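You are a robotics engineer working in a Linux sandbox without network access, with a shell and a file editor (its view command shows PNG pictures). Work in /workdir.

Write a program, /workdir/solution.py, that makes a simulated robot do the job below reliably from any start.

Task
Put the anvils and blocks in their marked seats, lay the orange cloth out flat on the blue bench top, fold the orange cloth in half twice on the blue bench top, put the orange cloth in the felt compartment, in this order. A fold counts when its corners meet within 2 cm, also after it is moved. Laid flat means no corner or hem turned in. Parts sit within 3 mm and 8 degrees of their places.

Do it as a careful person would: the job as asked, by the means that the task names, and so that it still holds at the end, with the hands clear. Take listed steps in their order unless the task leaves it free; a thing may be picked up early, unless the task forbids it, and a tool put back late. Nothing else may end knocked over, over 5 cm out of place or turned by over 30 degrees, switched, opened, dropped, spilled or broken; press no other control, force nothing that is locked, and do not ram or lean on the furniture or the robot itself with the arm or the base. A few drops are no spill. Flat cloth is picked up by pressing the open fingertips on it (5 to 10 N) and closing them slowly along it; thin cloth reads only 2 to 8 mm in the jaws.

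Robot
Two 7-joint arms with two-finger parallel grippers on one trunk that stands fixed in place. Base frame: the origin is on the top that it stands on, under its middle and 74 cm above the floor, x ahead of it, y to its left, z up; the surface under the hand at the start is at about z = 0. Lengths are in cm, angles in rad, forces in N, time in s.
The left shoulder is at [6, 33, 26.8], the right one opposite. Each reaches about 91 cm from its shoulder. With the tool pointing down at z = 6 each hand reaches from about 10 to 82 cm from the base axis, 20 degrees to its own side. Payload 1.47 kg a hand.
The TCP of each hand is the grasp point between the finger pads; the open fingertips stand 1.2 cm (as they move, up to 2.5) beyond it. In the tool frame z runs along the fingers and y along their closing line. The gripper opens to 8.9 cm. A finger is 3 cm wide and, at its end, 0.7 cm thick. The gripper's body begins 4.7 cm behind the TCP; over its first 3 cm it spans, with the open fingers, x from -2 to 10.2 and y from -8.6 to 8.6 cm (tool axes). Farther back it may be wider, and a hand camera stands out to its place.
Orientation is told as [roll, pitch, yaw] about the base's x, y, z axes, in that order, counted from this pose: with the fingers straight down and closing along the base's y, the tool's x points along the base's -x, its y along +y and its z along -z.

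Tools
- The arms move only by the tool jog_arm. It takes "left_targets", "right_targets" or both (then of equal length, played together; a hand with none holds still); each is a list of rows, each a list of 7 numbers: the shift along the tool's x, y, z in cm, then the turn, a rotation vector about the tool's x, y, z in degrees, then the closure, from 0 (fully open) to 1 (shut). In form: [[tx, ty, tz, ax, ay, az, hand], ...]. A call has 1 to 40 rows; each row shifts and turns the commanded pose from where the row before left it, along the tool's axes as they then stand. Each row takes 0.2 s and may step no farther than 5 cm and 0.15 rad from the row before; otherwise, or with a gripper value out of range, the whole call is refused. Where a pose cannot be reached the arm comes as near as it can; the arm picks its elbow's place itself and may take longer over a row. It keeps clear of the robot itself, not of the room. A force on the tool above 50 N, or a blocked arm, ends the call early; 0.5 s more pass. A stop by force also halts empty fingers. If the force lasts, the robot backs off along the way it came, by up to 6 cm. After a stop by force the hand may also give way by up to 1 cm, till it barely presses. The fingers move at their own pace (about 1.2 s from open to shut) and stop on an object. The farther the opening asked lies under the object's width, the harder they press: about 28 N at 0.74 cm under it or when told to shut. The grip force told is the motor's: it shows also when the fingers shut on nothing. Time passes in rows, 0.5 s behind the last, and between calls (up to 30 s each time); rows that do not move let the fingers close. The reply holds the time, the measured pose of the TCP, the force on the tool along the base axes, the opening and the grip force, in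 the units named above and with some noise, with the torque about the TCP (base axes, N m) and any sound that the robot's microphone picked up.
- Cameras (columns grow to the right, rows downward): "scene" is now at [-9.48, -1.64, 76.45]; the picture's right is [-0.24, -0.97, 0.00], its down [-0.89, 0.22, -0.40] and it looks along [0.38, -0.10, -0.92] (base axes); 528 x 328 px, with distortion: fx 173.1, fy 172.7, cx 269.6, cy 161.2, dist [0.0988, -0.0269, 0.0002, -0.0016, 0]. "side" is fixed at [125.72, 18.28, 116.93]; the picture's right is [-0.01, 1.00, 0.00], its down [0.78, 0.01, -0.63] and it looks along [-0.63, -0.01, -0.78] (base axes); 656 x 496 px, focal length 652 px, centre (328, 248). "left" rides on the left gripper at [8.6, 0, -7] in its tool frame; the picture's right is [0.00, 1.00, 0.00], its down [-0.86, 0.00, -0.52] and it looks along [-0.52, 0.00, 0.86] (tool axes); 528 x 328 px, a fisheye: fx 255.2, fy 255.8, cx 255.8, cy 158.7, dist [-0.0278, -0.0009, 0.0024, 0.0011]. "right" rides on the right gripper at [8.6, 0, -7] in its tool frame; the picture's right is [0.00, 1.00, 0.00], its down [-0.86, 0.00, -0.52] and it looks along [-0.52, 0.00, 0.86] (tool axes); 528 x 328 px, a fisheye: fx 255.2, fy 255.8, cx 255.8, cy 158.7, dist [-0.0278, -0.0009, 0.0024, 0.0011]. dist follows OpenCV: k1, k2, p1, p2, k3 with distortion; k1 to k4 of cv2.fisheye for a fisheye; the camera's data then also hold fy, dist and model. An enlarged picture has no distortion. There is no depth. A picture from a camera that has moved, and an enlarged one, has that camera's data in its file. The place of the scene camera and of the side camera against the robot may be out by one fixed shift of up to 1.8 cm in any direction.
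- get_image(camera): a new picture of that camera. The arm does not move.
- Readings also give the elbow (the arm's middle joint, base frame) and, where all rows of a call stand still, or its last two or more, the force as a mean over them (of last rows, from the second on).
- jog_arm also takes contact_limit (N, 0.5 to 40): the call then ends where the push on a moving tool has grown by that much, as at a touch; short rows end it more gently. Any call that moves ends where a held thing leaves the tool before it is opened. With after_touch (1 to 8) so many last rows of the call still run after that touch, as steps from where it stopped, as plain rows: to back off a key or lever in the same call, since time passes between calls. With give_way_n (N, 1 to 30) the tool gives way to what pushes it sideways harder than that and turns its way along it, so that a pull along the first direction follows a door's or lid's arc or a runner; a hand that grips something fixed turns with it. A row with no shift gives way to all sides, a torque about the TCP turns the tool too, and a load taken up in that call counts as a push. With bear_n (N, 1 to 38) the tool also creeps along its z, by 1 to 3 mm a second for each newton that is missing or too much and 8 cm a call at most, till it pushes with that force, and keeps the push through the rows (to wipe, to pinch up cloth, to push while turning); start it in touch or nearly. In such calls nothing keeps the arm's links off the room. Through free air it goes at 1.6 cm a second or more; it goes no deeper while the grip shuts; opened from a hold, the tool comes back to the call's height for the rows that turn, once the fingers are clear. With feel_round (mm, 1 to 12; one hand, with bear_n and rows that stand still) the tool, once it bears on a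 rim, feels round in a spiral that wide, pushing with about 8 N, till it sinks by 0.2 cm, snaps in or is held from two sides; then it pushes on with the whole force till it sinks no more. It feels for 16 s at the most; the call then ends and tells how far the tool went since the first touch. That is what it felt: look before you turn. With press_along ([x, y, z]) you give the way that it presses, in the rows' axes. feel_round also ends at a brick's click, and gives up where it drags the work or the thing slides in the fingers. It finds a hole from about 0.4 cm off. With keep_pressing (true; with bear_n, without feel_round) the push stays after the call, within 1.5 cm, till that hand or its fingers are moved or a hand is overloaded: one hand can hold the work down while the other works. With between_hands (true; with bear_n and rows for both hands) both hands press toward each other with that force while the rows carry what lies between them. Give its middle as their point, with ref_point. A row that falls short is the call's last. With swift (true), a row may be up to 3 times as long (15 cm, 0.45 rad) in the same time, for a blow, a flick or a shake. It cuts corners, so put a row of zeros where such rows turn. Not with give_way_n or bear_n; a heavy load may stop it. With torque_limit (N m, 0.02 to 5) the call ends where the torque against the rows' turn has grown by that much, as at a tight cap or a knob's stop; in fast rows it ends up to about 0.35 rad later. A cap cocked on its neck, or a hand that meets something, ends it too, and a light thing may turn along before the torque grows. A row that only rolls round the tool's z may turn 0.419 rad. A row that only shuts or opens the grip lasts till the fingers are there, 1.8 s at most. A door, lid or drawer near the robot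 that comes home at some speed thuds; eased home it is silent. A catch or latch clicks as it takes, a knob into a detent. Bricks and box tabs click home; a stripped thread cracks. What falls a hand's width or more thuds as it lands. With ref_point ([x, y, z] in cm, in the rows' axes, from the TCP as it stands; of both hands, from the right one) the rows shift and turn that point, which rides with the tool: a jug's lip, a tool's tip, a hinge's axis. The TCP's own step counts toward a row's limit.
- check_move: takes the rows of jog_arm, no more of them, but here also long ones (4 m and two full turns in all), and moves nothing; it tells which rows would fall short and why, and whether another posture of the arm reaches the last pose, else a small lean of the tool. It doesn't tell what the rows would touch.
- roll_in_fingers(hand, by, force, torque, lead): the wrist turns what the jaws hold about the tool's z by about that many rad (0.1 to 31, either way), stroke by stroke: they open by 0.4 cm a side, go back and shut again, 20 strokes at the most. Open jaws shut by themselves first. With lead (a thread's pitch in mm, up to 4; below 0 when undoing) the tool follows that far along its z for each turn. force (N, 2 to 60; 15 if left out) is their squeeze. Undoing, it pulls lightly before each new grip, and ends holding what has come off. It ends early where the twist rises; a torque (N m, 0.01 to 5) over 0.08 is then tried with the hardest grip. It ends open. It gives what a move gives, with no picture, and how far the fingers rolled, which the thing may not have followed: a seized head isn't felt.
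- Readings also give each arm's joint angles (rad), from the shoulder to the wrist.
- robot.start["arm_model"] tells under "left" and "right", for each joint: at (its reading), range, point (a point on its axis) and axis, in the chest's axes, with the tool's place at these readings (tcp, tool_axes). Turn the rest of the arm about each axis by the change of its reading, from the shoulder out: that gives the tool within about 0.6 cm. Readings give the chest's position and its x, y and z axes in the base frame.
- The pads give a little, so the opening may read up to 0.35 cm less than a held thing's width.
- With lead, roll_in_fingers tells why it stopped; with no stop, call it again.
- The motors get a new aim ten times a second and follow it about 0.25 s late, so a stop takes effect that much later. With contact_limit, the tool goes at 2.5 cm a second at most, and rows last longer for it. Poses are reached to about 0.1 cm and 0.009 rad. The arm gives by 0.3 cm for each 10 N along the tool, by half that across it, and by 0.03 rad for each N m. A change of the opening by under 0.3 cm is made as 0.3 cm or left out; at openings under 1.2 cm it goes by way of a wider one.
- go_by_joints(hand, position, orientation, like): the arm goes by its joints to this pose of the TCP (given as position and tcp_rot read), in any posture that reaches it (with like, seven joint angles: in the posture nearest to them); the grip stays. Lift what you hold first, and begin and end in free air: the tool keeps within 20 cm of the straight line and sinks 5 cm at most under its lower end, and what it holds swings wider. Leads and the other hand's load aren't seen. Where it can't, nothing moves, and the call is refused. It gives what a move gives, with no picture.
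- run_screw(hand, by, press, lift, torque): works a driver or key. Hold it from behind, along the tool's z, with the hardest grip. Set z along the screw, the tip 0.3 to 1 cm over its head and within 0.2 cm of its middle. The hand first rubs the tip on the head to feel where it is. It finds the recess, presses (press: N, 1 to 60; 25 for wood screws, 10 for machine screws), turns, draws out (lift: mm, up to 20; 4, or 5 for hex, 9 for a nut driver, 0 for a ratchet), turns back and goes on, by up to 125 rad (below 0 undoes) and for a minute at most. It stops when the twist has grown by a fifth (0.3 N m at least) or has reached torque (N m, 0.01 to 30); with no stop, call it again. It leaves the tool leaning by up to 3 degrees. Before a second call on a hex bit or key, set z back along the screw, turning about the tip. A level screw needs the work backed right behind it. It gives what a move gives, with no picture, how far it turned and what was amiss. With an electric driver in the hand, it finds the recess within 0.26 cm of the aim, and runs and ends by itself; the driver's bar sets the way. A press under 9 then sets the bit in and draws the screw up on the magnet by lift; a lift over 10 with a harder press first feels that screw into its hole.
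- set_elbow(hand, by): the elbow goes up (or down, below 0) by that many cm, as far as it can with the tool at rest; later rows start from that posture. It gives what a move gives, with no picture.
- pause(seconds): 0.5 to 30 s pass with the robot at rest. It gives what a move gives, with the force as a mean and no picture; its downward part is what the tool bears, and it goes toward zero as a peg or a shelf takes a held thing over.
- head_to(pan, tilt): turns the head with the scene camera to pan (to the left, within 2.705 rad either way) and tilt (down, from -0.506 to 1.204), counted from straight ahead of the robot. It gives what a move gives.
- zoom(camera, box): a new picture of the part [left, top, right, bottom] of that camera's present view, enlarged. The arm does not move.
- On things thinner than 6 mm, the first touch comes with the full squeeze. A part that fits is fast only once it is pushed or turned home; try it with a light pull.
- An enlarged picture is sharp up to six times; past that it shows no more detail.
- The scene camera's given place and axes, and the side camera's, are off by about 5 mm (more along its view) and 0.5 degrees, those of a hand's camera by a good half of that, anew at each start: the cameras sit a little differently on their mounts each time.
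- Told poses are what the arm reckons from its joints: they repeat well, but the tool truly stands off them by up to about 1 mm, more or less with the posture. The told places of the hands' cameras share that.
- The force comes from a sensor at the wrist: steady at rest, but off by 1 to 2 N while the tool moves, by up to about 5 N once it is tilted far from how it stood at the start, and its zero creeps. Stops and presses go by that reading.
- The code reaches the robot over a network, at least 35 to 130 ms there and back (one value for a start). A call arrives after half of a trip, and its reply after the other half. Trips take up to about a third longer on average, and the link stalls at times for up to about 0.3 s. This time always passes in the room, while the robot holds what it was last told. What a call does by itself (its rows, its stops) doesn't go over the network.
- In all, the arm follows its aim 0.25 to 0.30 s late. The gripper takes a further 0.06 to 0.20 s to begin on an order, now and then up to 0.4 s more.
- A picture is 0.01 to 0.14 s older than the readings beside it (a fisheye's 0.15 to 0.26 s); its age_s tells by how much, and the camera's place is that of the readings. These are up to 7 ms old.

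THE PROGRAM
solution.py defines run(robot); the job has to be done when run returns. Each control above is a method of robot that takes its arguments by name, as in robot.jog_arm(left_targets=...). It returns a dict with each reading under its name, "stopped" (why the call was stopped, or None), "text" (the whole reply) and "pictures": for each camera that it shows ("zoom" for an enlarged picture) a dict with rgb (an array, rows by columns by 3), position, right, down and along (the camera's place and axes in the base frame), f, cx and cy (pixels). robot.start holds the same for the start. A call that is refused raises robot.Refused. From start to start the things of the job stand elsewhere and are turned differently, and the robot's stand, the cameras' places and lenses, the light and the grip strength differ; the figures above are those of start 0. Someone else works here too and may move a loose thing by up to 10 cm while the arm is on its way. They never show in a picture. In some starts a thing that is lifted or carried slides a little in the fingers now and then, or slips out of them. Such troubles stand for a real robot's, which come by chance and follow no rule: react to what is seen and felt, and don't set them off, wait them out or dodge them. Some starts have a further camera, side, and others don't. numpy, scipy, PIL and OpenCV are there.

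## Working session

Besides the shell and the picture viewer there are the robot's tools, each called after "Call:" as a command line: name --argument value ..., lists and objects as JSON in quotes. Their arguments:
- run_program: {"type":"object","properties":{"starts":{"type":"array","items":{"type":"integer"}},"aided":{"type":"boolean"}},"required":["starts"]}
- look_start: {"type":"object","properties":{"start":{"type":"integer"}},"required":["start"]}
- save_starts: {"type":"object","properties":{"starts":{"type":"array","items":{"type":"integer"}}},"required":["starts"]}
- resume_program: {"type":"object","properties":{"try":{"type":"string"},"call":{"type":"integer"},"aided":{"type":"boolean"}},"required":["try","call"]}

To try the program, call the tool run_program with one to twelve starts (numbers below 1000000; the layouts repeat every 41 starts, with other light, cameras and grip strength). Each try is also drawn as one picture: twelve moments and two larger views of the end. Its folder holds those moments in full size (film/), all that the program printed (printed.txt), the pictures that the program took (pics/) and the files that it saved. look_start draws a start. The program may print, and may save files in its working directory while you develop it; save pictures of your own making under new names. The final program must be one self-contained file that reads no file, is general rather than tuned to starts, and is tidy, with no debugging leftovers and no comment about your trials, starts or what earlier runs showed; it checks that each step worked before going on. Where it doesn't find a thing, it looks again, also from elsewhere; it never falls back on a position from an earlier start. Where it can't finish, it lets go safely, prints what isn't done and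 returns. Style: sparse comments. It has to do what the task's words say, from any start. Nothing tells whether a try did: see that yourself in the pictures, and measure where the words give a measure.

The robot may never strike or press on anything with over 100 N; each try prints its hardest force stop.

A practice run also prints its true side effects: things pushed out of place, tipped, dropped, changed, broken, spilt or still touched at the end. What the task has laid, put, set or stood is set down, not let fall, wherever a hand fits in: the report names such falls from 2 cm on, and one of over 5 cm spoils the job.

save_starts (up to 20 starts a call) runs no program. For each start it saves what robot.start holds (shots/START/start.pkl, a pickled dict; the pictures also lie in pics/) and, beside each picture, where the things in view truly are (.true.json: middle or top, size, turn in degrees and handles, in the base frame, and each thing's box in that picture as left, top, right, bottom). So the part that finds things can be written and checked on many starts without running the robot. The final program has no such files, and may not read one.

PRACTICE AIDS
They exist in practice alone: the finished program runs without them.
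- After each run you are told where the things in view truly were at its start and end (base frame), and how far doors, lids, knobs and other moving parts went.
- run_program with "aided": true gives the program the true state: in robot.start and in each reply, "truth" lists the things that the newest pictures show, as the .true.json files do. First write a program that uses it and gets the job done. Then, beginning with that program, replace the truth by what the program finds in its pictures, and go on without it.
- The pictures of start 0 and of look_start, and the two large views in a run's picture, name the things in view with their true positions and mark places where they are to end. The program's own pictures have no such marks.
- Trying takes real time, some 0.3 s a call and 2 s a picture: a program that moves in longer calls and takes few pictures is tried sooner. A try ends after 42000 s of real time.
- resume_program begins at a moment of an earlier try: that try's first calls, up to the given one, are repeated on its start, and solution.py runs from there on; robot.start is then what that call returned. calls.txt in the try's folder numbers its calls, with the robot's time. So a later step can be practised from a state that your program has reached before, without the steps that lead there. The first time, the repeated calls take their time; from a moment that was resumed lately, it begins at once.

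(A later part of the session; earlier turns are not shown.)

```bash
cd /workdir; cat src/base.py src/main.py src/devhooks.py src/run_cloth.py src/run_all.py
```

```text
from itertools import combinations, product

import cv2
import numpy as np
from scipy import ndimage
from scipy.optimize import least_squares
from scipy.spatial.transform import Rotation

HANDS = ("left", "right")
OTHER = {"left": "right", "right": "left"}
SIDE = {"left": 1, "right": -1}
UP = np.array([0.0, 0.0, 1.0])
TOOL_DOWN = np.diag([-1.0, 1.0, -1.0])
CAMERA_AT = np.array([8.6, 0.0, -7.0])
CAMERA_TILT = np.radians(31.1)
FULL_OPEN = 8.9


class Trouble(Exception):
    """A step did not work out."""


def unit(v):
    v = np.asarray(v, float)
    return v / np.maximum(np.linalg.norm(v, axis=-1, keepdims=True), 1e-12)


def norm(v):
    return np.linalg.norm(v, axis=-1)


def turn(rotvec):
    return Rotation.from_rotvec(rotvec).as_matrix()


def rotvec(R):
    return Rotation.from_matrix(R).as_rotvec()


def heading(v):
    return np.arctan2(v[1], v[0])


def level(angle):
    return np.array([np.cos(angle), np.sin(angle), 0.0])


def wrap(angle):
    return (angle + np.pi) % (2 * np.pi) - np.pi


def at_height(p, z):
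    return np.array([p[0], p[1], z], float)


class Pose:
    def __init__(self, p=(0, 0, 0), R=np.eye(3)):
        self.p, self.R = np.array(p, float), np.array(R, float)

    def __call__(self, points):
        return np.asarray(points, float) @ self.R.T + self.p

    def __matmul__(self, other):
        return Pose(self(other.p), self.R @ other.R)

    def inv(self):
        return Pose(-self.R.T @ self.p, self.R.T)

    def shifted(self, by):
        return Pose(self.p + by, self.R)


def tip_reach(width):
    """How far the fingertips stand beyond the TCP; they swing on 5.5 cm links."""
    return np.sqrt(5.5 ** 2 - (3.55 - (FULL_OPEN - width) / 2) ** 2) - 3.0


def tool_axes(yaw, lean=(0, 0, 0)):
    """Tool turned by yaw, with its fingers leaning from straight down toward the level vector lean (rad)."""
    return turn(np.cross(lean, UP)) @ turn(UP * yaw) @ TOOL_DOWN


def tool_yaw(R):
    return np.arctan2(-R[1, 0] - R[0, 1], R[1, 1] - R[0, 0])


def tool_lean(R):
    return unit(at_height(R[:, 2], 0)) * (np.pi - tilt_of(R))


def tilt_of(R):
    return np.arccos(np.clip(R[2, 2], -1, 1))


class View:
    """A picture with its camera."""

    def __init__(self, picture, mount=Pose(), fingers=()):
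        self.rgb, self.fingers, self.tone = picture["rgb"], fingers, None
        axes = np.array([picture["right"], picture["down"], picture["along"]], float).T
        self.told = Pose(picture["position"], Rotation.from_matrix(axes).as_matrix())
        self.pose = self.told @ mount
        self.f = np.array([picture["f"], picture.get("fy", picture["f"])], float)
        self.centre = np.array([picture["cx"], picture["cy"]], float)
        self.size = np.array(self.rgb.shape[1::-1])
        self.lens = None
        if picture.get("model"):
            k = picture["dist"]
            if picture["model"] == "fisheye":
                a = np.linspace(0, 1.5, 400)
                self.lens = np.tan(a), a * (1 + k[0] * a ** 2 + k[1] * a ** 4 + k[2] * a ** 6 + k[3] * a ** 8)
            else:
                r = np.linspace(0, 1.9, 400)
                self.lens = r, np.maximum.accumulate(r * (1 + k[0] * r ** 2 + k[1] * r ** 4 + k[4] * r ** 6))

    def project(self, points):
        q = (np.asarray(points, float) - self.pose.p) @ self.pose.R
        xy = q[..., :2] / np.maximum(q[..., 2:], 1e-3)
        if self.lens:
            r = np.maximum(norm(xy), 1e-9)
            xy = xy * (np.interp(r, *self.lens, right=50) / r)[..., None]
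        return xy * self.f + self.centre

    def rays(self, pixels):
        xy = (np.asarray(pixels, float) - self.centre) / self.f
        if self.lens:
            r = np.maximum(norm(xy), 1e-9)
            xy = xy * (np.interp(r, *self.lens[::-1]) / r)[..., None]
        return unit(np.concatenate([xy, np.ones_like(xy[..., :1])], -1) @ self.pose.R.T)

    def on_level(self, pixels, z):
        d = self.rays(pixels)
        return self.pose.p + d * (z - self.pose.p[2]) / np.minimum(d[..., 2:], -1e-3)

    def inside(self, pixels, margin=0):
        return np.all((pixels >= margin) & (pixels <= self.size - 1 - margin), -1)


class Rig:
    """The two arms and their cameras, moved by poses in the base frame."""

    def __init__(self, robot):
        self.robot = robot
        self.state = dict(robot.start)
        self.opening = {h: self.width(h) if self.state[h + "_finger_force"] < 5 else 0.0 for h in HANDS}
        self.mount = {h: Pose() for h in (*HANDS, "scene", "side")}
        self.shoulder = {"left": np.array([6, 33, 26.8]), "right": np.array([6, -33, 26.8])}
        self.lens = {}

    def note(self, reply):
        self.state.update(reply)
        return reply

    def pose(self, hand):
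        R = Rotation.from_euler("xyz", self.state[hand + "_tcp_rot"]).as_matrix() @ TOOL_DOWN
        return Pose(self.state[hand + "_position"], R)

    def width(self, hand):
        return self.state[hand + "_width"]

    def force(self, hand):
        return np.array(self.state[hand + "_ft_force"], float)

    def fingers(self):
        return [solid.placed(self.pose(h)) for h in HANDS for solid in gripper_solids(self.width(h))]

    def last_joint(self, hand):
        return self.state[hand + "_joint angles"][6] * SIDE[hand]

    def wrist_turn(self, hand, pose):
        """The tool's yaw counted from the middle of the last joint's range."""
        return wrap(tool_yaw(pose.R) - heading(pose([0, 0, -25]) - self.shoulder[hand]) - np.pi)

    def path(self, hand, goals, step, swing, counts=None):
        """Poses from the present one through the goals, never turning the wrist through its stop."""
        start = self.pose(hand)
        twist = self.last_joint(hand) + wrap(self.wrist_turn(hand, start) - self.last_joint(hand))
        legs = []
        for i, goal in enumerate(goals):
            yaw0, lean0, lean1 = tool_yaw(start.R), tool_lean(start.R), tool_lean(goal.R)
            spin = wrap(tool_yaw(goal.R) - yaw0)
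            change = self.wrist_turn(hand, goal) - twist
            if abs(spin) > 0.3 or norm(goal.p - start.p) > 15:
                spin = change + wrap(spin - change)
            twist += spin + wrap(change - spin)
            n = counts[i] if counts else int(max(1, np.ceil(norm(goal.p - start.p) / step),
                                                 np.ceil(np.hypot(spin, 1.3 * norm(lean1 - lean0)) / swing)))
            legs.append([Pose(start.p + (goal.p - start.p) * s, tool_axes(yaw0 + spin * s, lean0 + (lean1 - lean0) * s))
                         for s in np.arange(1, n + 1) / n])
            start = goal
        return legs

    def rows(self, start, poses, openings):
        out = []
        for pose, opening in zip(poses, openings):
            step = start.inv() @ pose
            closure = float(np.clip(1 - opening / FULL_OPEN, 0, 1))
            out.append([*step.p.tolist(), *np.degrees(rotvec(step.R)).tolist(), closure])
            start = pose
        return out

    def jog(self, rows, **options):
        for i in range(0, len(next(iter(rows.values()))), 40):
            reply = self.note(self.robot.jog_arm(**{h + "_targets": r[i:i + 40] for h, r in rows.items()}, **options))
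            debug("jog", {h: self.pose(h).p for h in rows}, (reply["stopped"] or "")[:90], [l[:300] for l in reply["text"].split("\n") if "out of reach" in l] or "")
            if reply["stopped"] or "out of reach" in reply["text"]:
                return False
        return True

    def move(self, goals, opening=None, step=4.0, swing=0.125, rest=0, **options):
        """Take each hand in goals through its poses, together; tells whether they came through."""
        goals = {h: [g] if isinstance(g, Pose) else list(g) for h, g in goals.items()}
        counts = np.max([[len(leg) for leg in self.path(h, g, step, swing)] for h, g in goals.items()], 0).tolist()
        rows = {}
        for h, g in goals.items():
            poses = sum(self.path(h, g, step, swing, counts), []) + g[-1:] * rest
            self.opening[h] = self.opening[h] if opening is None else opening
            rows[h] = self.rows(self.pose(h), poses, [self.opening[h]] * len(poses))
        return self.jog(rows, **options)

    def stroke(self, shifts, openings, **options):
        """Shift the hands from where they were last sent, a row for each shift, so that a push is kept up."""
        rows = {}
        for h, way in shifts.items():
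            rows[h] = self.rows(self.pose(h), [self.pose(h).shifted(by) for by in way], openings)
            self.opening[h] = openings[-1]
        return self.jog(rows, **options)

    def route(self, hand, goal, height=16.0):
        """Up, across and down to the goal."""
        ends = self.pose(hand), goal
        return [Pose(at_height(end.p, max(end.p[2], height)), end.R) for end in ends] + [goal]

    def travel(self, hand, goal, opening=None):
        if self.move({hand: self.route(hand, goal)}, opening, rest=2):
            return
        if not self.state["stopped"]:
            self.unbend(hand)
        if not self.move({hand: self.route(hand, goal, 22)}, opening, rest=2):
            raise Trouble(f"the {hand} hand was stopped on its way")

    def repose(self, hand, pose):
        """Go to the pose by the joints, into the posture with the elbow up."""
        like = [-SIDE[hand] * heading(pose.p - self.shoulder[hand]), 0.3, 0, 2, 0, 1.2, SIDE[hand] * self.wrist_turn(hand, pose)]
        try:
            self.note(self.robot.go_by_joints(hand=hand, position=pose.p.tolist(), like=list(map(float, like)),
                                              orientation=Rotation.from_matrix(pose.R @ TOOL_DOWN).as_euler("xyz").tolist()))
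            debug("reposed", hand, self.state[hand + "_joint angles"], self.state["stopped"])
        except self.robot.Refused as refusal:
            print(refusal)

    def unbend(self, hand):
        """Bring an arm that has run out of reach back to an easy place."""
        out = at_height(self.pose(hand).p - self.shoulder[hand], 0)
        self.repose(hand, Pose(self.shoulder[hand] + unit(out) * np.clip(norm(out) - 10, 30, 50), tool_axes(heading(out) + np.pi)))

    def park(self, hand):
        outward = 0.7 * SIDE[hand]
        place = self.shoulder[hand] + 30 * level(outward) + 2 * UP
        if norm(self.pose(hand).p - place) > 3:
            self.travel(hand, Pose(place, tool_axes(outward + np.pi + np.clip(self.last_joint(hand), -2.4, 2.4))))

    def reaches(self, hand, goals):
        poses = sum(self.path(hand, goals, 12.0, 0.5), [])
        try:
            reply = self.robot.check_move(**{hand + "_targets": self.rows(self.pose(hand), poses, [4.0] * len(poses))})
        except self.robot.Refused as refusal:
            debug("refused", str(refusal))
            return False
        debug("check", reply["text"][:300])
        return "fall short" not in reply["text"]

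    def grip(self, hand, opening, rows=1, rest=0):
        openings = np.linspace(self.opening[hand], opening, rows + 1)[1:].tolist() + [opening] * rest
        return self.stroke({hand: np.zeros((len(openings), 3))}, openings)

    def picture(self, camera):
        picture = self.note(self.robot.get_image(camera=camera))["pictures"][camera]
        view = View(picture, self.mount[camera], self.fingers())
        if camera in HANDS:
            self.lens[camera] = View(picture)
            self.lens[camera].pose = self.pose(camera).inv() @ view.told
        return view

    def close_up(self, hand, point, radius):
        """An enlarged picture of a ball round the point."""
        if hand not in self.lens:
            self.picture(hand)
        lens = self.lens[hand]
        q = self.pose(hand).inv()(point)
        half = min(lens.f[0] * np.arctan(radius / norm(q - lens.pose.p)), lens.size[1] / 2 - 1)
        middle = np.clip(lens.project(q), half, lens.size - 1 - half)
        box = np.round([*(middle - half), *(middle + half)]).astype(int).tolist()
        picture = self.note(self.robot.zoom(camera=hand, box=box))["pictures"]["zoom"]
        return View(picture, self.mount[hand], self.fingers())


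def camera_pose(target, distance, yaw, slant=0.0):
    """Tool pose whose camera looks at target, heading yaw, slant rad up from straight down."""
    R = tool_axes(yaw, level(yaw) * (slant - CAMERA_TILT))
    sight = level(yaw) * np.sin(slant) - UP * np.cos(slant)
    return Pose(np.asarray(target) - sight * distance - R @ CAMERA_AT, R)


def tips_at(point, R, width=0.0):
    return Pose(np.asarray(point) - R[:, 2] * tip_reach(width), R)


CLOTH_STEPS = ["laying the cloth out flat", "folding it twice", "putting it in the felt compartment"]


def stand_clear(rig):
    """Set down whatever is still held, open the hands and park them."""
    for hand in HANDS:
        try:
            if rig.state[hand + "_finger_force"] > 5:
                tool = rig.pose(hand)
                rig.move({hand: Pose(at_height(tool.p, min(tool.p[2], 4)), tool.R)}, step=0.5, contact_limit=5)
                rig.grip(hand, rig.width(hand) + 1.5, rows=4, rest=2)
            rig.park(hand)
        except (Trouble, rig.robot.Refused) as trouble:
            print(trouble)


def run(robot):
    rig, folding, undone = Rig(robot), None, ["seating the anvils and blocks"] + CLOTH_STEPS
    debug("begin", rig)
    try:
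        site = Site(rig)
        Seating(site).run()
        undone = CLOTH_STEPS
        folding = Folding(site)
        folding.run()
        print("The parts are seated and the folded cloth is in the felt compartment.")
    except Exception as trouble:
        debug("CRASH", traceback.format_exc()[-900:])
        print(f"Stopped: {trouble}. Not done: {', '.join(undone[folding.steps_done if folding else 0:])}.")
    stand_clear(rig)
    debug("ACT", "DONE", fold_error(15))


import pickle, time, traceback
np.set_printoptions(precision=2, suppress=True, linewidth=250)
DEV = dict(t0=time.time(), n=0, rig=None, limit=1500, log=open("log.txt", "w"))
TN = {'flat anvil': 'flat anvil', 'vee anvil': 'vee anvil', 'steel block': 'steel hardness block', 'brass block': 'brass hardness block'}


def plain(x):
    if isinstance(x, View):
        return dict(kind="view", rgb=x.rgb, told=plain(x.told), pose=plain(x.pose), f=x.f, centre=x.centre, lens=x.lens,
                    fingers=[(s.half, plain(s.pose), s.round) for s in x.fingers])
    if isinstance(x, Pose):
        return dict(kind="pose", p=x.p, R=x.R)
    if isinstance(x, dict):
        return {k: plain(v) for k, v in x.items()}
    if isinstance(x, (list, tuple)):
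        return [plain(v) for v in x]
    return x


def truth(name):
    for t in DEV["rig"].state.get("truth") or []:
        if t["name"] == TN.get(name, name):
            return t


def keep(tag, **items):
    DEV["n"] += 1
    rig = DEV["rig"]
    items.update(truth=rig.state.get("truth"), tools={h: rig.pose(h) for h in HANDS})
    pickle.dump(plain(items), open(f"d{DEV['n']:03d}_{tag.replace(' ', '_')}.pkl", "wb"))
    return f"#{DEV['n']}"


def debug(tag, *a):
    if tag == "begin":
        DEV.update(rig=a[0], t0=time.time())
        return
    if tag == "note":
        a[0].note = a[1:]
        return
    if tag == "open corner":
        job, corner, outward = a
        rig = job.rig
        debug("hand", dict(keep=1, view=rig.close_up("right", corner, 6)), cloth_truth(job), fold_error(15))
        return
    if tag == "found":
        job, views = a
        a = [keep(tag, views=views, parts=job.parts, case=job.site.case)]
        a += [(n[:3], job.site.case.inv()(p.p), round(np.degrees(tilt_of(p.R)))) for n, p in job.parts.items()]
    elif tag == "peek":
        a = [keep(tag, view=peek(a[0], a[1])), *a[2:], cloth_truth(a[0])]
    elif len(a) == 5 and isinstance(a[1], View):
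        name, view, before, after, agreement = a
        t = truth(name)
        a = [keep(tag, name=name, view=view, before=before, after=after), name, "shift", after.p - before.p,
             "turn", np.degrees(rotvec(after.R @ before.R.T)), agreement]
        if t and tag != "seat row":
            a += ["seen-true", after.p - t["centre"], "tilt", np.degrees(tilt_of(after.R)), t["tilt"], "yaw", t["yaw"]]
    elif a and isinstance(a[0], dict) and a[0].pop("keep", 0):
        a = [keep(tag, **a[0]), *a[1:]]
    sim = DEV["rig"].state.get("time", 0) if DEV["rig"] else 0
    text = " ".join(f"{x:.2f}" if isinstance(x, float) else str(x) for x in a).replace("array", "").replace("\n", " | ")
    print(f"[{sim:.0f} {time.time() - DEV['t0']:.0f}] {tag}: {text}", file=DEV["log"], flush=True)
    if time.time() - DEV["t0"] > DEV["limit"]:
        DEV["limit"] = 1e9
        raise OutOfTime()


class OutOfTime(BaseException):
    pass


def start_number(robot):
    return {(36.9, 28.0, 36.0): 0, (38.7, 25.4, 28.2): 1, (41.9, 19.7, 29.9): 2, (44.3, 29.9, 25.5): 3, (35.0, 30.2, 35.0): 4, (42.1, 32.0, 29.1): 5, (32.9, 21.2, 36.1): 6, (42.1, 33.0, 25.8): 7, (38.8, 25.3, 30.4): 8, (47.7, 39.8, 27.7): 9, (37.1, 27.6, 36.2): 10, (39.1, 24.6, 32.8): 11, (39.8, 23.7, 29.6): 12, (37.8, 26.8, 30.9): 13, (50.3, 32.8, 28.1): 14, (44.3, 29.8, 31.8): 15, (39.1, 24.7, 28.7): 16, (37.3, 27.4, 30.6): 17, (37.9, 26.5, 32.2): 18, (42.1, 32.8, 27.7): 19, (51.4, 42.1, 31.3): 20, (43.1, 35.1, 28.6): 21, (42.6, 18.0, 28.6): 22, (39.9, 33.6, 29.7): 23, (41.9, 27.6, 28.2): 24, (39.2, 30.9, 27.6): 25, (36.4, 28.4, 31.4): 26, (41.1, 34.0, 28.0): 27, (49.8, 37.1, 35.6): 28, (50.0, 35.0, 30.5): 29}.get(tuple(round(float(x), 1) for x in robot.start["left_position"]), -1)


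def cloth_truth(job):
    t = truth("orange cloth")
    return t and (np.round(job.site.case.inv()(t["own_corners"]), 1).tolist(), t["top_z"], t.get("lies_open"))


def fold_error(length):
    t = truth("orange cloth")
    if not t:
        return None
    c = np.array(t["own_corners"])
    d = norm(c[:, None] - c)
    return "ERR", round(float(d.max() if length < 20 else min(max(d[0, 1], d[2, 3]), max(d[0, 3], d[1, 2]))), 2)


def peek(job, point):
    rig = job.rig
    camera = "side" if "side" in rig.robot.start["pictures"] else "scene"
    wide = View(rig.robot.start["pictures"][camera])
    point = at_height(point, point[2] * 0.55)
    half = wide.f[0] * 21 / norm(point - wide.pose.p)
    m = np.clip(wide.project(point), half, wide.size - 1 - half)
    reply = rig.note(rig.robot.zoom(camera=camera, box=np.round([*(m - half), *(m + half)]).astype(int).tolist()))
    return View(reply["pictures"]["zoom"])


whole_job, _apart = run, Folding.corners_apart
Seating.run = Seating.take_in = lambda *a: None


def corners_apart(self, stacks):
    apart, t = _apart(self, stacks), truth("orange cloth")
    if t:
        c = np.array(t["own_corners"])
        near = {h: c[norm(c - s[0]) < 10] for h, s in stacks.items()}
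        true = [h for h, n in near.items() if (norm(n[:, None] - n).max() > 2 if len(n) else h in apart and not DEV.get("again"))]
        DEV["again"] = bool(true) and not DEV.get("again")
        debug("GATE", apart, true)
        return true
    return apart


Folding.corners_apart = corners_apart


def run(robot):
    DEV["limit"] = 5000
    try:
        whole_job(robot)
    except OutOfTime:
        debug("CRASH", "OutOfTime")


whole_job, _apart = run, Folding.corners_apart


def corners_apart(self, stacks):
    apart, t = _apart(self, stacks), truth("orange cloth")
    if t:
        c = np.array(t["own_corners"])
        near = {h: c[norm(c - s[0]) < 10] for h, s in stacks.items()}
        true = [h for h, n in near.items() if (norm(n[:, None] - n).max() > 2 if len(n) else h in apart and not DEV.get("again"))]
        DEV["again"] = bool(true) and not DEV.get("again")
        debug("GATE", apart, true)
        return true
    return apart


Folding.corners_apart = corners_apart


def run(robot):
    DEV["limit"] = 7000
    try:
        whole_job(robot)
    except OutOfTime:
        debug("CRASH", "OutOfTime")
```

```bash
cd /workdir; cat src/cloth.py
```

```text
CLOTH_SIDE, LAYER = 31.2, 0.11
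GAPE, FINGER_IN, ON_HEM = 4.1, 1.7, 1.25
PATIENCE = 1500


def cloth_mask(view, site):
    """The cloth's pixels; against the wood of the case only its full colour tells it apart."""
    tones, pixels = colours(view.rgb), pixel_grid(view.size)[::2, ::2]
    ground = view.on_level(pixels, 0)
    felt = np.all([np.abs(site.case.inv()(view.on_level(pixels, z)) - FELT)[..., :2] < FELT_HALF - 0.3 for z in (FELT[2], CASE_TOP)], (0, 3))
    wood, near = (mask.repeat(2, 0).repeat(2, 1) for mask in
                  (hidden(CASE.placed(site.case), view.pose.p, ground, 0.8) & ~felt, site.bench.depth(ground) > -60))
    plain = is_orange(view.rgb) & near & ~wood
    hue, saturation, value = np.median(tones[:, plain], 1) if plain.sum() > 3000 else (27, 0.72, 0.9)
    full = (np.abs(tones[0] - hue) < 5) & (tones[1] > 0.86 * saturation) & (tones[2] > 0.6 * value) & near
    return ndimage.binary_opening(plain | ndimage.binary_opening(full, np.ones((7, 7))), iterations=2)


class Outline:
    """The cloth's outline on the bench, anticlockwise in even steps; its marks are where it bends."""

    STEP = 0.25

    def __init__(self, view, pixels, z):
        points = view.on_level(pixels, z) * [1, 1, 0]
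        if cv2.contourArea(np.float32(points[:, :2]), True) < 0:
            points = points[::-1]
        points = ndimage.gaussian_filter1d(points, 1.5, 0, mode="wrap")
        way = np.cumsum(norm(points - np.roll(points, 1, 0)))
        steps = np.arange(0, way[-1], self.STEP)
        self.points = np.array([np.interp(steps, way, c, period=way[-1]) for c in points.T]).T
        self.view, self.z = view, z
        self.share, self.middle = area(self.points) / CLOTH_SIDE ** 2, (self.points.min(0) + self.points.max(0)) / 2
        ahead, behind = np.roll(self.points, -8, 0) - self.points, self.points - np.roll(self.points, 8, 0)
        bend = wrap(heading(ahead.T) - heading(behind.T))
        self.marks = np.flatnonzero((bend == ndimage.maximum_filter1d(bend, 21, mode="wrap")) & (bend > 0.3))
        self.corners = max(combinations(self.marks, 4), key=lambda four: area(self.at(four)), default=(0, 1, 2, 3))
        self.sides = list(zip(self.corners, np.roll(self.corners, -1)))

    def at(self, marks):
        return self.points[np.asarray(marks) % len(self.points)]

    def depth(self, point):
        return cv2.pointPolygonTest(np.float32(self.points[:, :2]), (float(point[0]), float(point[1])), True)

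    def edges(self, mark, near=3, far=20):
        """The directions in which the outline leaves a mark, ahead and behind."""
        return unit(self.at([mark + far, mark - far]) - self.at([mark + near, mark - near]))

    def angle(self, mark, near=3, far=20):
        ahead, behind = self.edges(mark, near, far)
        return (heading(behind) - heading(ahead)) % (2 * np.pi)

    def shading(self, mark):
        """How unevenly the cloth is lit just inside a mark."""
        patch = self.at(mark) + (pixel_grid([30, 30]) * 0.1 + 0.6) @ self.edges(mark, 1, 14) + UP * self.z
        tone = np.log(blur(sample(self.view.rgb, self.view.project(patch)).mean(-1), 1.5) + 5)
        return np.hypot(*np.gradient(tone, 0.1)).mean()

    def neatness(self, mark):
        """The log odds that a mark is one of the cloth's own corners, lying flat."""
        bluntness = max(self.angle(mark, 0, 5) - 1.85, 0)
        return 1.8 - 3.8 * bluntness - 2 * abs(self.angle(mark, 2, 12) - np.pi / 2) - 4 * self.shading(mark)

    def length(self, first, last):
        return norm(self.at(last) - self.at(first))

    def facing(self, first, last):
        return unit(np.cross(self.at(last) - self.at(first), UP))

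    def stretch(self, first, last):
        return self.at(first + np.arange((last - first) % len(self.points) + 1))

    def waviness(self, first, last):
        return np.abs((self.stretch(first, last) - self.at(first)) @ self.facing(first, last)).max()

    def is_rectangle(self, long, short, tolerance):
        lengths = sorted(self.length(*side) for side in self.sides)
        return (np.abs(np.subtract(lengths, [short, short, long, long])).max() < tolerance
                and max(self.waviness(*side) for side in self.sides) < tolerance)

    def faulty_corners(self, bluntest):
        """Those corners of the best fitting square that the cloth does not fill, each with its diagonal and what is cut off."""
        yaw = np.angle(sum(np.exp(4j * heading(self.facing(*side))) for side in self.sides)) / 4
        ways, points, faults = np.array([level(yaw + k * np.pi / 2) for k in range(4)]), self.points - self.middle, []
        for pair in zip(ways, np.roll(ways, 1, 0)):
            corner, diagonal = np.percentile(points @ np.transpose(pair), 86, 0) @ pair, unit(sum(pair))
            mark = (points @ diagonal).argmax()
            cut = (corner - points[mark]) @ diagonal
            if cut > 1.4 or self.angle(mark, 0, 8) > bluntest:
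                faults.append((self.middle + corner, diagonal, cut))
        return faults

    def is_flat(self, bluntest):
        return self.share > 0.95 and self.is_rectangle(CLOTH_SIDE - 0.4, CLOTH_SIDE - 0.4, 1.4) and not self.faulty_corners(bluntest)


def upright_reach(height):
    return np.sqrt(62.5 ** 2 - height ** 2) + 7.4


def lean_to_reach(shoulder, tips, stretch=0.0):
    """How far, and which way, the fingers must lean outward to get to a place."""
    out = at_height(tips - shoulder, 0)
    return unit(out) * max(norm(out) - upright_reach(tips[2]) - stretch, 0) / 26


def hands_apart(tools, shoulders):
    balls, radii = np.array([[0, 0, -11], [0, 0, -22], [8, 0, -10]]), np.array([5.5, 5.0, 2.9])
    gaps = norm(tools["left"](balls)[:, None] - tools["right"](balls)) - radii - radii[:, None]
    forearms = [norm((np.linspace(tools[h].p, shoulders[h], 30) - tools[OTHER[h]](balls[1]))[:, :2]).min() for h in HANDS]
    return gaps.min() > 0.5 and min(forearms) > 10.5


def glide(waypoints, pace=3.4):
    """Stations along the waypoints, smoothed over the time of one swing of the hanging cloth."""
    way = np.r_[0, np.cumsum(norm(np.diff(waypoints, axis=0) * [1, 1, 1, 28, 3]) + 1e-6)]
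    steps = np.clip(np.arange(-2, way[-1] // pace + 5) * way[-1] / (way[-1] // pace + 1), 0, way[-1])
    return np.array([np.convolve(np.interp(steps, way, c), np.ones(4) / 4, "valid") for c in np.transpose(waypoints)]).T


class Hold:
    """One pinch, or two side by side, that move as one.

    A pinch is given by its mouth, where the inner finger stands, and the way from there to the outer finger.
    A station is the mouths' middle, the heading of that way, and how much each hand is still turned to its own.
    """

    def __init__(self, rig, pinches, cameras, gape, sweep=1):
        self.rig, self.hands, self.gape, self.sweep = rig, list(pinches), gape, sweep
        self.depth, self.pinching = gape + ON_HEM, self.hands
        middle, outward = np.mean(list(pinches.values()), 0)
        half = pinches[self.hands[0]][0] - middle
        line = half if len(pinches) == 2 else np.cross(UP, outward)
        self.side = np.sign(np.cross(outward, line)[2])
        self.span, self.ground = 2 * norm(half), middle[2]
        self.station = np.array([*middle, heading(line) - self.side * np.pi / 2, 1])
        self.yaws = {h: -camera * self.side * np.pi / 2 for h, camera in zip(pinches, cameras)}
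        self.skews = {h: wrap(heading(way) - self.station[3]) for h, (_, way) in pinches.items()}
        self.rise, self.descent, self.idle, self.neat, self.trusts = [], [], {}, False, {}

    def widen(self, by):
        self.gape, self.depth = self.gape + by, self.depth + by
        self.station[:3] -= by * level(self.station[3])

    def at(self, point, z, outward=None):
        spin = 0 if outward is None else wrap(heading(outward) - self.station[3])
        return np.array([*at_height(point, z), self.station[3] + spin, 0])

    def mouth(self, hand, station):
        return station[:3] + level(station[3] + self.side * np.pi / 2) * SIDE[hand] * self.span / 2

    def tools(self, station):
        tools = {}
        for h in self.hands:
            tips, yaw = self.mouth(h, station), station[3] + station[4] * self.skews[h] + self.yaws[h]
            tools[h] = tips_at(tips, tool_axes(yaw, lean_to_reach(self.rig.shoulder[h], tips)))
        return tools

    def jaws(self, hand, width):
        """The tool at the present station with both fingertips down; for reach it may only lean sideways."""
        facing = self.station[3] + self.station[4] * self.skews[hand]
        mouth, outward, sideways = self.mouth(hand, self.station), level(facing), level(facing + np.pi / 2)
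        need = max((lean_to_reach(self.rig.shoulder[hand], mouth + outward * by, 0.7) for by in (0, self.sweep * self.gape / 2)), key=norm)
        roll = np.clip(need @ need / (need @ sideways + 1e-9), -0.6, 0.6)
        tips = mouth + outward * self.sweep * width / 2 + UP * 1.4 * abs(roll)
        return tips_at(tips, tool_axes(facing + self.yaws[hand], sideways * roll), width)

    def hang(self, top):
        shares = [[0, 0, 0.1, 0, 0], [0.1, 0.1, 0.35, 0.1, 0.3], [0.75, 0.75, 1, 0.9, 1], [1] * 5]
        self.rise = list(self.station + (top - self.station) * shares)
        return self

    def lay(self, end, forward, drop, travel):
        """Plan to hang the cloth up, drop long, and to draw it out over travel to the end."""
        steep = min(drop - 6, travel - 11)
        self.descent = [self.at(end - forward * left, z, forward) for left, z in ((steep + 4, steep + 3), (3, 3), (0, 2.5))]
        return self.hang(self.at(end - forward * travel, drop + 4.5, forward))

    def feasible(self, obstacles):
        rig, stations = self.rig, glide([self.station, *self.rise, *self.descent], 6)
        path = [{h: self.jaws(h, self.gape) for h in self.hands}] + [self.tools(s) for s in stations]
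        for h, tool in path[0].items():
            twists = np.unwrap([rig.wrist_turn(h, tools[h]) for tools in path])
            leans = [norm(tool_lean(tools[h].R)) for tools in path]
            nearest = min(norm((tools[h].p - rig.shoulder[h])[:2]) for tools in path)
            if np.abs(twists).max() > (2.8 if self.span > 16 else 3.45 if self.span else 2.97) or leans[0] > 0.36 or max(leans) > 0.7 or nearest < 25.5:
                debug("no", h, np.abs(twists).max(), leans[0], max(leans), nearest)
                return False
            if gap(obstacles, tool(gripper_points(self.gape)) + UP * 0.8) < 0.5:
                debug("no", h, "gap")
                return False
        return len(self.hands) == 1 or all(hands_apart(tools, rig.shoulder) for tools in path)


class ClothWork:
    """Looking at the cloth, pinching it, carrying it and setting it down."""

    def __init__(self, site):
        self.site, self.rig = site, site.rig
        self.along, self.across = site.case.R[:, 0], site.case.R[:, 1]
        self.obstacles = CASE.placed(site.case) + ROBOT_FEET
        shoulder = site.case.inv()(self.rig.shoulder["right"])
        self.middle = site.case([max(shoulder[0] + 55.5, 17) + CLOTH_SIDE / 2, shoulder[1] + 7, 0])
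        self.last_seen, self.missed = self.place(6, -5), []
        self.brink = self.find_brink(self.look_from_above(self.place(0, -20), 20), -5)
        debug("brink", self.brink, site.case.inv()(self.middle))

    def place(self, along, across):
        return self.middle + along * self.along + across * self.across

    def way(self, degrees):
        return level(heading(self.along) + np.radians(degrees))

    def look_from_above(self, middle, radius):
        rig, height = self.rig, min(1.6 * radius + 6, 45)
        out = at_height(middle + (0.3 * height - 6.5) * self.across - rig.shoulder["left"], 0)
        over = at_height(rig.shoulder["left"] + unit(out) * np.clip(norm(out), 22, upright_reach(height)), height)
        aside = self.site.case([-8 if norm(middle - self.site.case.p) < 16 else 4, -19, 21])
        goals = {"left": Pose(over, tool_axes(heading(-self.across))), "right": Pose(aside, tool_axes(heading(self.way(225))))}
        if not rig.move({h: rig.route(h, goal, 10) for h, goal in goals.items()}, FULL_OPEN, step=4.8, swing=0.14, rest=2):
            for hand in HANDS[::-1]:
                rig.travel(hand, goals[hand])
        for hand, swivel in zip(HANDS, (1.5, 0.4)):
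            if abs(rig.state[hand + "_joint angles"][2]) > swivel:
                rig.repose(hand, goals[hand])
        return rig.close_up("left", at_height(middle, 0), radius)

    def find_brink(self, view, spot):
        """How far across the bench its free edge lies: at the first marked change of colour, going outward."""
        offsets = np.arange(-17, -40, -0.05)
        strip = self.place(spot + np.arange(-7, 12, 0.5)[:, None], offsets[:, None, None])
        pixels = view.project(strip)
        clear = view.inside(pixels) & (sample(blur(cloth_mask(view, self.site), 2), pixels) < 0.01)
        clear &= ~hidden(view.fingers, view.pose.p, strip, 0.4)
        tones = np.log(sample(blur(view.rgb, 1), pixels) + 10)
        steps = np.where(clear[4:] & clear[:-4], norm(tones[4:] - tones[:-4]), 0)
        steps = np.percentile(ndimage.gaussian_filter1d(steps, 3, 0), 60, 1)
        marked = (steps == ndimage.maximum_filter1d(steps, 21)) & (steps > np.clip(0.3 * steps.max(), 0.035, 0.055))
        if not marked.any():
            raise Trouble("the bench's edge was not found")
        debug("steps", steps[marked].round(3), np.median(steps))
        return offsets[marked.argmax() + 2]

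    def look(self, radius=25, z=0.2):
        """The cloth's whole outline, looked for first where it was left."""
        spots = [self.last_seen, self.place(12, -8), self.site.case(FELT), self.place(5, 18), self.place(28, 5)]
        for _ in range(8):
            if not spots:
                break
            view = self.look_from_above(spots.pop(0), radius)
            found = blobs(cloth_mask(view, self.site))
            outline = found and Outline(view, found[0], z)
            if outline and outline.share > 0.04:
                debug("look", dict(keep=1, view=view, outline=outline.points, case=self.site.case, z=z), outline.share * 973.44, np.array([(outline.length(*s), outline.waviness(*s), outline.angle(s[0], 0, 8)) for s in outline.sides]).T.round(1).tolist(), cloth_truth(self))
                self.last_seen = outline.middle
                if in_sight(view, outline.points + UP * z, 4).mean() > 0.995:
                    return outline
                spots.insert(0, outline.middle)
            radius = 29
        raise Trouble("the cloth was not found")

    def first_feasible(self, holds):
        for hold in holds:
            if sum(norm(hold.station[:3] - place) < 1.5 for place in self.missed) < 2 and hold.feasible(self.obstacles):
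                return hold

    def touch_down(self, hold, width, routes):
        """Follow the routes down until the fingertips just bear."""
        rig = self.rig
        hold.idle = {h: rig.force(h)[2] for h in routes}
        if not rig.move(routes, width, step=4.8, swing=0.14, rest=2):
            raise Trouble("the fingers did not get down to the bench")
        for _ in range(3):
            light = [h for h in routes if rig.force(h)[2] - hold.idle[h] < 1]
            if light:
                rig.stroke({h: [UP * -0.18] * 3 for h in light}, [width] * 3)
        debug("down", {h: (rig.force(h), np.array(rig.state[h + "_wrist_torque"]) @ rig.pose(h).R) for h in routes}, list(hold.idle.values()))

    def press_on(self, hold, width, run_up=0.0):
        """Set the fingertips on the cloth; gliding in over a run-up lays a curled edge down outward."""
        slope = (3, 1), (1.6, 1), (0.9, 0.95), (0.6, 0.7), (0.45, 0.35), (0.3, 0.05), (-0.06, 0)
        ways = {h: [hold.jaws(h, width).shifted(UP * z - share * run_up * level(hold.station[3])) for z, share in slope] for h in hold.pinching}
        self.touch_down(hold, width, {h: self.rig.route(h, way[0], 11) + way[1:] for h, way in ways.items()})

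    def pat(self, hand, spot, outward, run_up):
        """Press a raised corner flat with the shut fingers."""
        rig = self.rig
        holds = [Hold(rig, {hand: (spot, outward)}, [camera], 0) for camera in (1, -1)]
        hold = self.first_feasible(sorted(holds, key=lambda h: abs(rig.wrist_turn(hand, h.jaws(hand, 0)) - rig.last_joint(hand))))
        if hold:
            debug("ACT", "i", self.site.case.inv()(spot))
            self.press_on(hold, 0, run_up)
            self.knead(hold, [0] * 10, 5, {hand: np.outer([0] * 7 + [0.6, 2, 5], UP)})

    def knead(self, hold, widths, force, shifts=None):
        """Work the jaws under a steady push while each inner fingertip keeps its place, but for the shifts."""
        rig, ways = self.rig, {}
        for h in hold.pinching:
            start = hold.jaws(h, rig.opening[h]).p + UP * 0.05 * (force + hold.idle[h] - rig.force(h)[2])
            ways[h] = np.array([hold.jaws(h, width).p - start for width in widths]) + (shifts[h] if shifts else 0)
        rig.stroke(ways, list(widths))

    def pinch(self, hold, thickest=2.0, thinnest=0.0):
        """Press the open fingertips on the cloth and close them along it, so that it rises between them in a ridge.

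        A ridge that stands across the jaws, or lacks a layer, is let out and made again, of another size.
        """
        rig, hands = self.rig, hold.pinching
        self.missed.append(hold.station[:3].copy())
        for wider in (0.6, -1.0, None):
            self.press_on(hold, hold.gape, 1.3 * hold.neat)
            self.knead(hold, np.r_[np.linspace(hold.gape, 0, int(2 * hold.gape) + 1), 0, 0], 9)
            debug("closed", hold.gape, [(rig.width(h), float(rig.force(h)[2])) for h in hands])
            if max(map(rig.width, hands)) < thickest or not wider:
                rig.stroke(dict.fromkeys(hands, np.outer([0.4, 1.0, 1.7], UP)), [0] * 3)
                hold.station[2] += 1.2
                debug("pinched", [rig.width(h) for h in hands], [round(float(norm(tool_lean(rig.pose(h).R))), 2) for h in hands])
                if min(map(rig.width, hands)) > max(thinnest if wider else 0, 1.1 * LAYER):
                    self.missed = []
                    return
                self.land(hold, 0)
                wider = thinnest and wider
            self.unpinch(hold, hold.gape)
            if not wider:
                raise Trouble("the fingers did not catch the cloth")
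            hold.widen(wider)

    def unpinch(self, hold, width):
        """Open under a push, which draws the pinched ridge flat again."""
        lifts = np.outer([0] * 9 + [0.6, 2, 4], UP)
        self.knead(hold, np.r_[0, np.linspace(1.2, width, 6), [width] * 5], 5, dict.fromkeys(hold.pinching, lifts))

    def holds(self, hand):
        return self.rig.opening[hand] == 0 and self.rig.width(hand) > 0.6 * LAYER

    def follow(self, hold, stations, **options):
        path = [hold.tools(s) for s in stations]
        arrived = self.rig.move({h: [tools[h] for tools in path] for h in hold.hands}, step=4.9, swing=0.145, **options)
        hold.station = stations[-1 if arrived else np.argmin([norm(tools["left"].p - self.rig.pose("left").p) for tools in path])]
        return arrived

    def carry(self, hold, waypoints, pace=3.4, **options):
        if not self.follow(hold, glide([hold.station, *waypoints], pace), **options) or not all(map(self.holds, hold.hands)):
            debug("lost", hold.station, [self.rig.width(h) for h in hold.hands])
            self.put_down(hold)
            raise Trouble("the cloth did not stay in the fingers")
        debug("peek", self, hold.station[:3], [self.rig.width(h) for h in hold.hands])

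    def put_down(self, hold):
        """Lower what is still held onto the free part of the bench."""
        if any(map(self.holds, hold.hands)):
            spot, height = hold.station[:3], hold.station[2]
            if height > 13 or any(gap(self.obstacles, tool(gripper_points(6))) < 1 for tool in hold.tools(hold.at(spot, 1.5)).values()):
                spot = self.place(0, 10)
            self.follow(hold, glide([hold.station, hold.at(spot, min(height, 12)), hold.at(spot, 1.5)]))
        self.last_seen = hold.station[:3]

    def land(self, hold, back=0.6):
        """Set the pinches down a little backward, so that the edge before them lies outward."""
        way = UP * (hold.station[2] - hold.ground) + back * level(hold.station[3])
        hold.station = hold.station - np.r_[way, 0, 0]
        self.touch_down(hold, 0, {h: [hold.jaws(h, 0).shifted(way * s - UP * 0.03) for s in (0.75, 0.45, 0.2, 0)] for h in hold.pinching})

    def let_go(self):
        """Open the shut hands and draw them back; one that is pitched over rises as its lower finger comes down."""
        widths, back = np.array([1.5, 3, 4.5, 6, 6, 6, 6, 6]), np.array([0, 0, 0, 0, 0, 0, 1, 3])
        axes = {h: self.rig.pose(h).R for h in HANDS if self.rig.opening[h] == 0}
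        if axes:
            self.rig.stroke({h: np.outer(widths * (0.02 + abs(R[2, 1]) / 2), UP) - np.outer(back, R[:, 2]) for h, R in axes.items()}, list(widths))
```

```bash
cd /workdir; cat src/spread.py
```

```text
class Spreading(ClothWork):
    """Opens the cloth out by hanging it up and drawing it out on the bench, again and again."""

    def __init__(self, site):
        super().__init__(site)
        self.trail, self.held, self.steps_done = None, [], 0
        self.deadline = self.rig.state["time"] + PATIENCE

    def trust(self, outline, mark):
        """How likely a mark is at one of the cloth's own corners; the one that hung lowest always is."""
        odds = outline.neatness(mark) - 0.5
        if self.trail is not None:
            odds += 2.5 * np.exp(((outline.at(mark) - outline.points) @ self.trail).min() / 4)
        former = [0.75 * trust for place, trust in self.held if mark == min(outline.marks, key=lambda m: norm(outline.at(m) - place))]
        return max([1 / (1 + np.exp(-odds))] + former)

    def was_held(self, outline, marks):
        return len(self.held) == 2 and all(norm(outline.at(marks) - place).min() < 7 for place, _ in self.held)

    def single_holds(self, outline, marks):
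        """Pinches for the left hand: at those of the marks that look most like corners, else anywhere on the cloth."""
        spots = []
        for trust, mark in sorted(((self.trust(outline, m), m) for m in marks), reverse=True):
            inward = unit(outline.edges(mark).sum(0))
            spots.append((trust, outline.at(mark) + inward * 5.8, -inward))
        inner = [p for p in Plan(outline.middle, 15, 2.5).points.reshape(-1, 3) if outline.depth(p) > 2]
        for point in sorted(inner, key=outline.depth, reverse=True):
            spots += [(0, at_height(point, z), way) for z in (0, FELT[2]) for way in (self.along, self.across)]
        for (trust, mouth, outward), camera in product(spots, (1, -1)):
            if outline.depth(mouth) > 1:
                hold = Hold(self.rig, {"left": (mouth, outward)}, [camera], GAPE)
                hold.trusts = {"left": trust}
                debug("note", hold, "D", trust, self.site.case.inv()(mouth))
                yield hold.lay(self.place(15, 16), self.way(48), 36, 43)

    def corner_pinch(self, outline, mark, leaving, chord, sense, depth):
        """The pinch next to a mark on the edge that leaves it."""
        along = level(heading(chord) + np.clip(wrap(heading(leaving) - heading(chord)), -0.6, 0.6))
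        inward = np.cross(UP, along) * sense
        for shift in np.arange(FINGER_IN - 0.2, 7, 0.5):
            mouth = outline.at(mark) + along * shift + inward * depth
            if outline.depth(mouth) > 0.4:
                break
        return mouth, -inward

    def edge_holds(self, outline, first, last, gape):
        """The ways to take the outline's stretch between two marks by its ends."""
        chord = outline.at(last) - outline.at(first)
        pinches = [self.corner_pinch(outline, first, outline.edges(first)[0], chord, 1, gape + ON_HEM),
                   self.corner_pinch(outline, last, outline.edges(last)[1], -chord, -1, gape + ON_HEM)]
        for order, cameras in product((1, -1), ((1, 1), (-1, 1), (1, -1))):
            hold = Hold(self.rig, dict(zip(HANDS, pinches[::order])), cameras, gape)
            hold.trusts = {h: self.trust(outline, mark) for h, mark in zip(HANDS, (first, last)[::order])}
            yield hold

    def over_brink(self, hold, outward, drop, end):
        """Plan to hang the cloth beside the bench and to draw it up over the edge, which wipes its lower hem straight."""
        hold.descent = [hold.at(self.place(0, self.brink + by), z, outward) for by, z in ((-5, drop), (-5, drop - 8), (4, 0.7 * drop - 5))] + end
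        return hold.hang(hold.at(self.place(0, self.brink - 2), drop + 4, outward))

    def on_bench(self, hold):
        forward, overhang = -hold.side * self.across, max(hold.span + 2 * FINGER_IN - CLOTH_SIDE, 0)
        drop = np.hypot(CLOTH_SIDE - hold.depth, CLOTH_SIDE - hold.span)
        return hold.lay(self.place(overhang / 2, 1) + 14 * forward, forward, drop, 35)

    def rough_holds(self, outline):
        """Two-handed holds on a cloth that is still doubled, those first that are most likely on one hem."""
        trust, edges = {m: self.trust(outline, m) for m in outline.marks}, []
        for a, b in product(outline.marks, repeat=2):
            length, way = outline.length(a, b), len(outline.stretch(a, b)) * outline.STEP
            if 17 < length < CLOTH_SIDE + 2 and way < min(1.5 * length, CLOTH_SIDE + 9) and max(trust[a], trust[b]) > 0.4:
                whole = np.exp(-((CLOTH_SIDE - length) / 7) ** 2 - outline.waviness(a, b) / 3)
                if not self.was_held(outline, (a, b)):
                    edges.append((trust[a] + trust[b] + max(trust[a], trust[b]) + 1.2 * whole, a, b))
        for merit, a, b in sorted(edges, reverse=True):
            if merit > max(edges)[0] - 0.9:
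                for hold in self.edge_holds(outline, a, b, 4.0):
                    hold.neat = min(outline.neatness(a), outline.neatness(b)) > 0.3 and outline.length(a, b) > CLOTH_SIDE - 2.5
                    edge = hold.neat and hold.side < 0
                    debug("note", hold, "R" + "-+"[int(hold.side < 0)] + "e" * int(edge), merit, hold.trusts, self.site.case.inv()(outline.at([a, b]))[:, :2].ravel(), hold.span, max(edges)[0])
                    yield self.ironed(hold) if edge else self.on_bench(hold)

    def ironed(self, hold):
        outward = -hold.side * self.across
        return self.over_brink(hold, outward, CLOTH_SIDE - hold.depth, [hold.at(self.place(0, v), z, outward) for v, z in ((5, 4), (12, 2.5))])

    def hem_holds(self, outline, tries):
        """Holds on a hem of a cloth that lies nearly open. Taking the hem next to the case turns it a quarter round each time."""
        options = []
        for side in outline.sides:
            neatness = min(outline.neatness(side[0]), outline.neatness(side[1]), 1)
            merit = neatness - 0.6 * max(abs(outline.length(*side) - CLOTH_SIDE) - 1.4, 0) - 0.8 * outline.facing(*side) @ self.along
            for hold in self.edge_holds(outline, *side, GAPE):
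                hold.neat = True
                options.append((max(merit, -1) + 0.01 * merit - (0.3 * hold.side + 0.9 * self.was_held(outline, side)) * tries, hold))
        for merit, hold in sorted(options, key=lambda option: -option[0]):
            if hold.side < 0:
                debug("note", hold, "He", merit, np.degrees(hold.station[3] - heading(self.along)), hold.span)
                yield self.ironed(hold)
            debug("note", hold, "H" + "-+"[int(hold.side < 0)], merit, np.degrees(hold.station[3] - heading(self.along)), hold.span)
            yield self.on_bench(hold)

    def tighten(self, hold):
        """Draw the hands apart until the cloth is taut between them or a whole hem long."""
        rig, full = self.rig, CLOTH_SIDE - 2 * FINGER_IN
        if len(hold.pinching) == 2 and hold.span < full - 0.6:
            hold.span = full
            taut = not self.follow(hold, [hold.station], contact_limit=3.5)
            tips = [rig.pose(h)([0, 0, tip_reach(0)]) for h in HANDS]
            hold.span = norm(tips[0] - tips[1]) - 0.5 * taut
            debug("tightened", taut, hold.span, {h: (rig.force(h), rig.width(h)) for h in HANDS})

    def lay_out(self, hold):
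        debug("ACT", *hold.note)
        self.pinch(hold)
        self.trail, self.held = None, []
        single = max(self.rig.width(h) for h in hold.hands) < 2.5 * LAYER
        self.carry(hold, hold.rise[:-1])
        self.tighten(hold)
        self.carry(hold, hold.rise[-1:] + hold.descent)
        if hold.neat and single:
            self.land(hold)
            self.unpinch(hold, hold.gape + 1)
        else:
            self.follow(hold, glide([hold.station, hold.at(hold.station[:3] - 0.6 * level(hold.station[3]), 1.3)]))
            self.let_go()
        self.trail = unit(at_height(hold.rise[-1] - hold.station, 0))
        self.held = [(hold.mouth(h, hold.station) - 3 * self.trail, trust) for h, trust in hold.trusts.items()]
        self.last_seen = hold.station[:3] + (12 if len(hold.hands) == 1 else 9) * self.trail

    def spread(self, usable):
        """Lay the cloth out until it is flat and usable gives a hold on it."""
        doubled, opened, stuck, smoothed = 0, 0, 0, False
        while self.rig.state["time"] < self.deadline:
            outline, bluntest = self.look(), np.pi if smoothed else 2.1
            hold = outline.is_flat(bluntest) and usable(outline)
            if hold:
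                return hold
            faults = outline.faulty_corners(bluntest)
            smoothed = outline.share > 0.92 and 0 < len(faults) < 3 and max(cut for *_, cut in faults) < 3.5 and not smoothed
            if not smoothed:
                if outline.share > 0.76:
                    opened += 1
                    hold = opened <= 6 and self.first_feasible(self.hem_holds(outline, opened))
                elif outline.share > 0.3 or self.held:
                    doubled += 1
                    hold = doubled <= 5 and self.first_feasible(self.rough_holds(outline))
                if not hold:
                    stuck = stuck % 2 + (doubled > 2 and outline.share < 0.5)
                    doubled, opened, hold = 0, 0, self.first_feasible(self.single_holds(outline, outline.marks if stuck < 2 else []))
                if not hold:
                    raise Trouble("the cloth is out of reach")
            try:
                if hold:
                    self.lay_out(hold)
                else:
                    for corner, outward, cut in faults:
                        self.pat("left", corner - 1.2 * outward, outward, np.clip(2 * cut + 0.5, 3, 6))
            except (Trouble, self.rig.robot.Refused) as trouble:
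                self.recover(trouble)
        raise Trouble("the cloth would not lie as it should")

    def recover(self, trouble):
        print(f"{trouble}; trying again")
        debug("TROUBLE", str(trouble))
        self.let_go()
```

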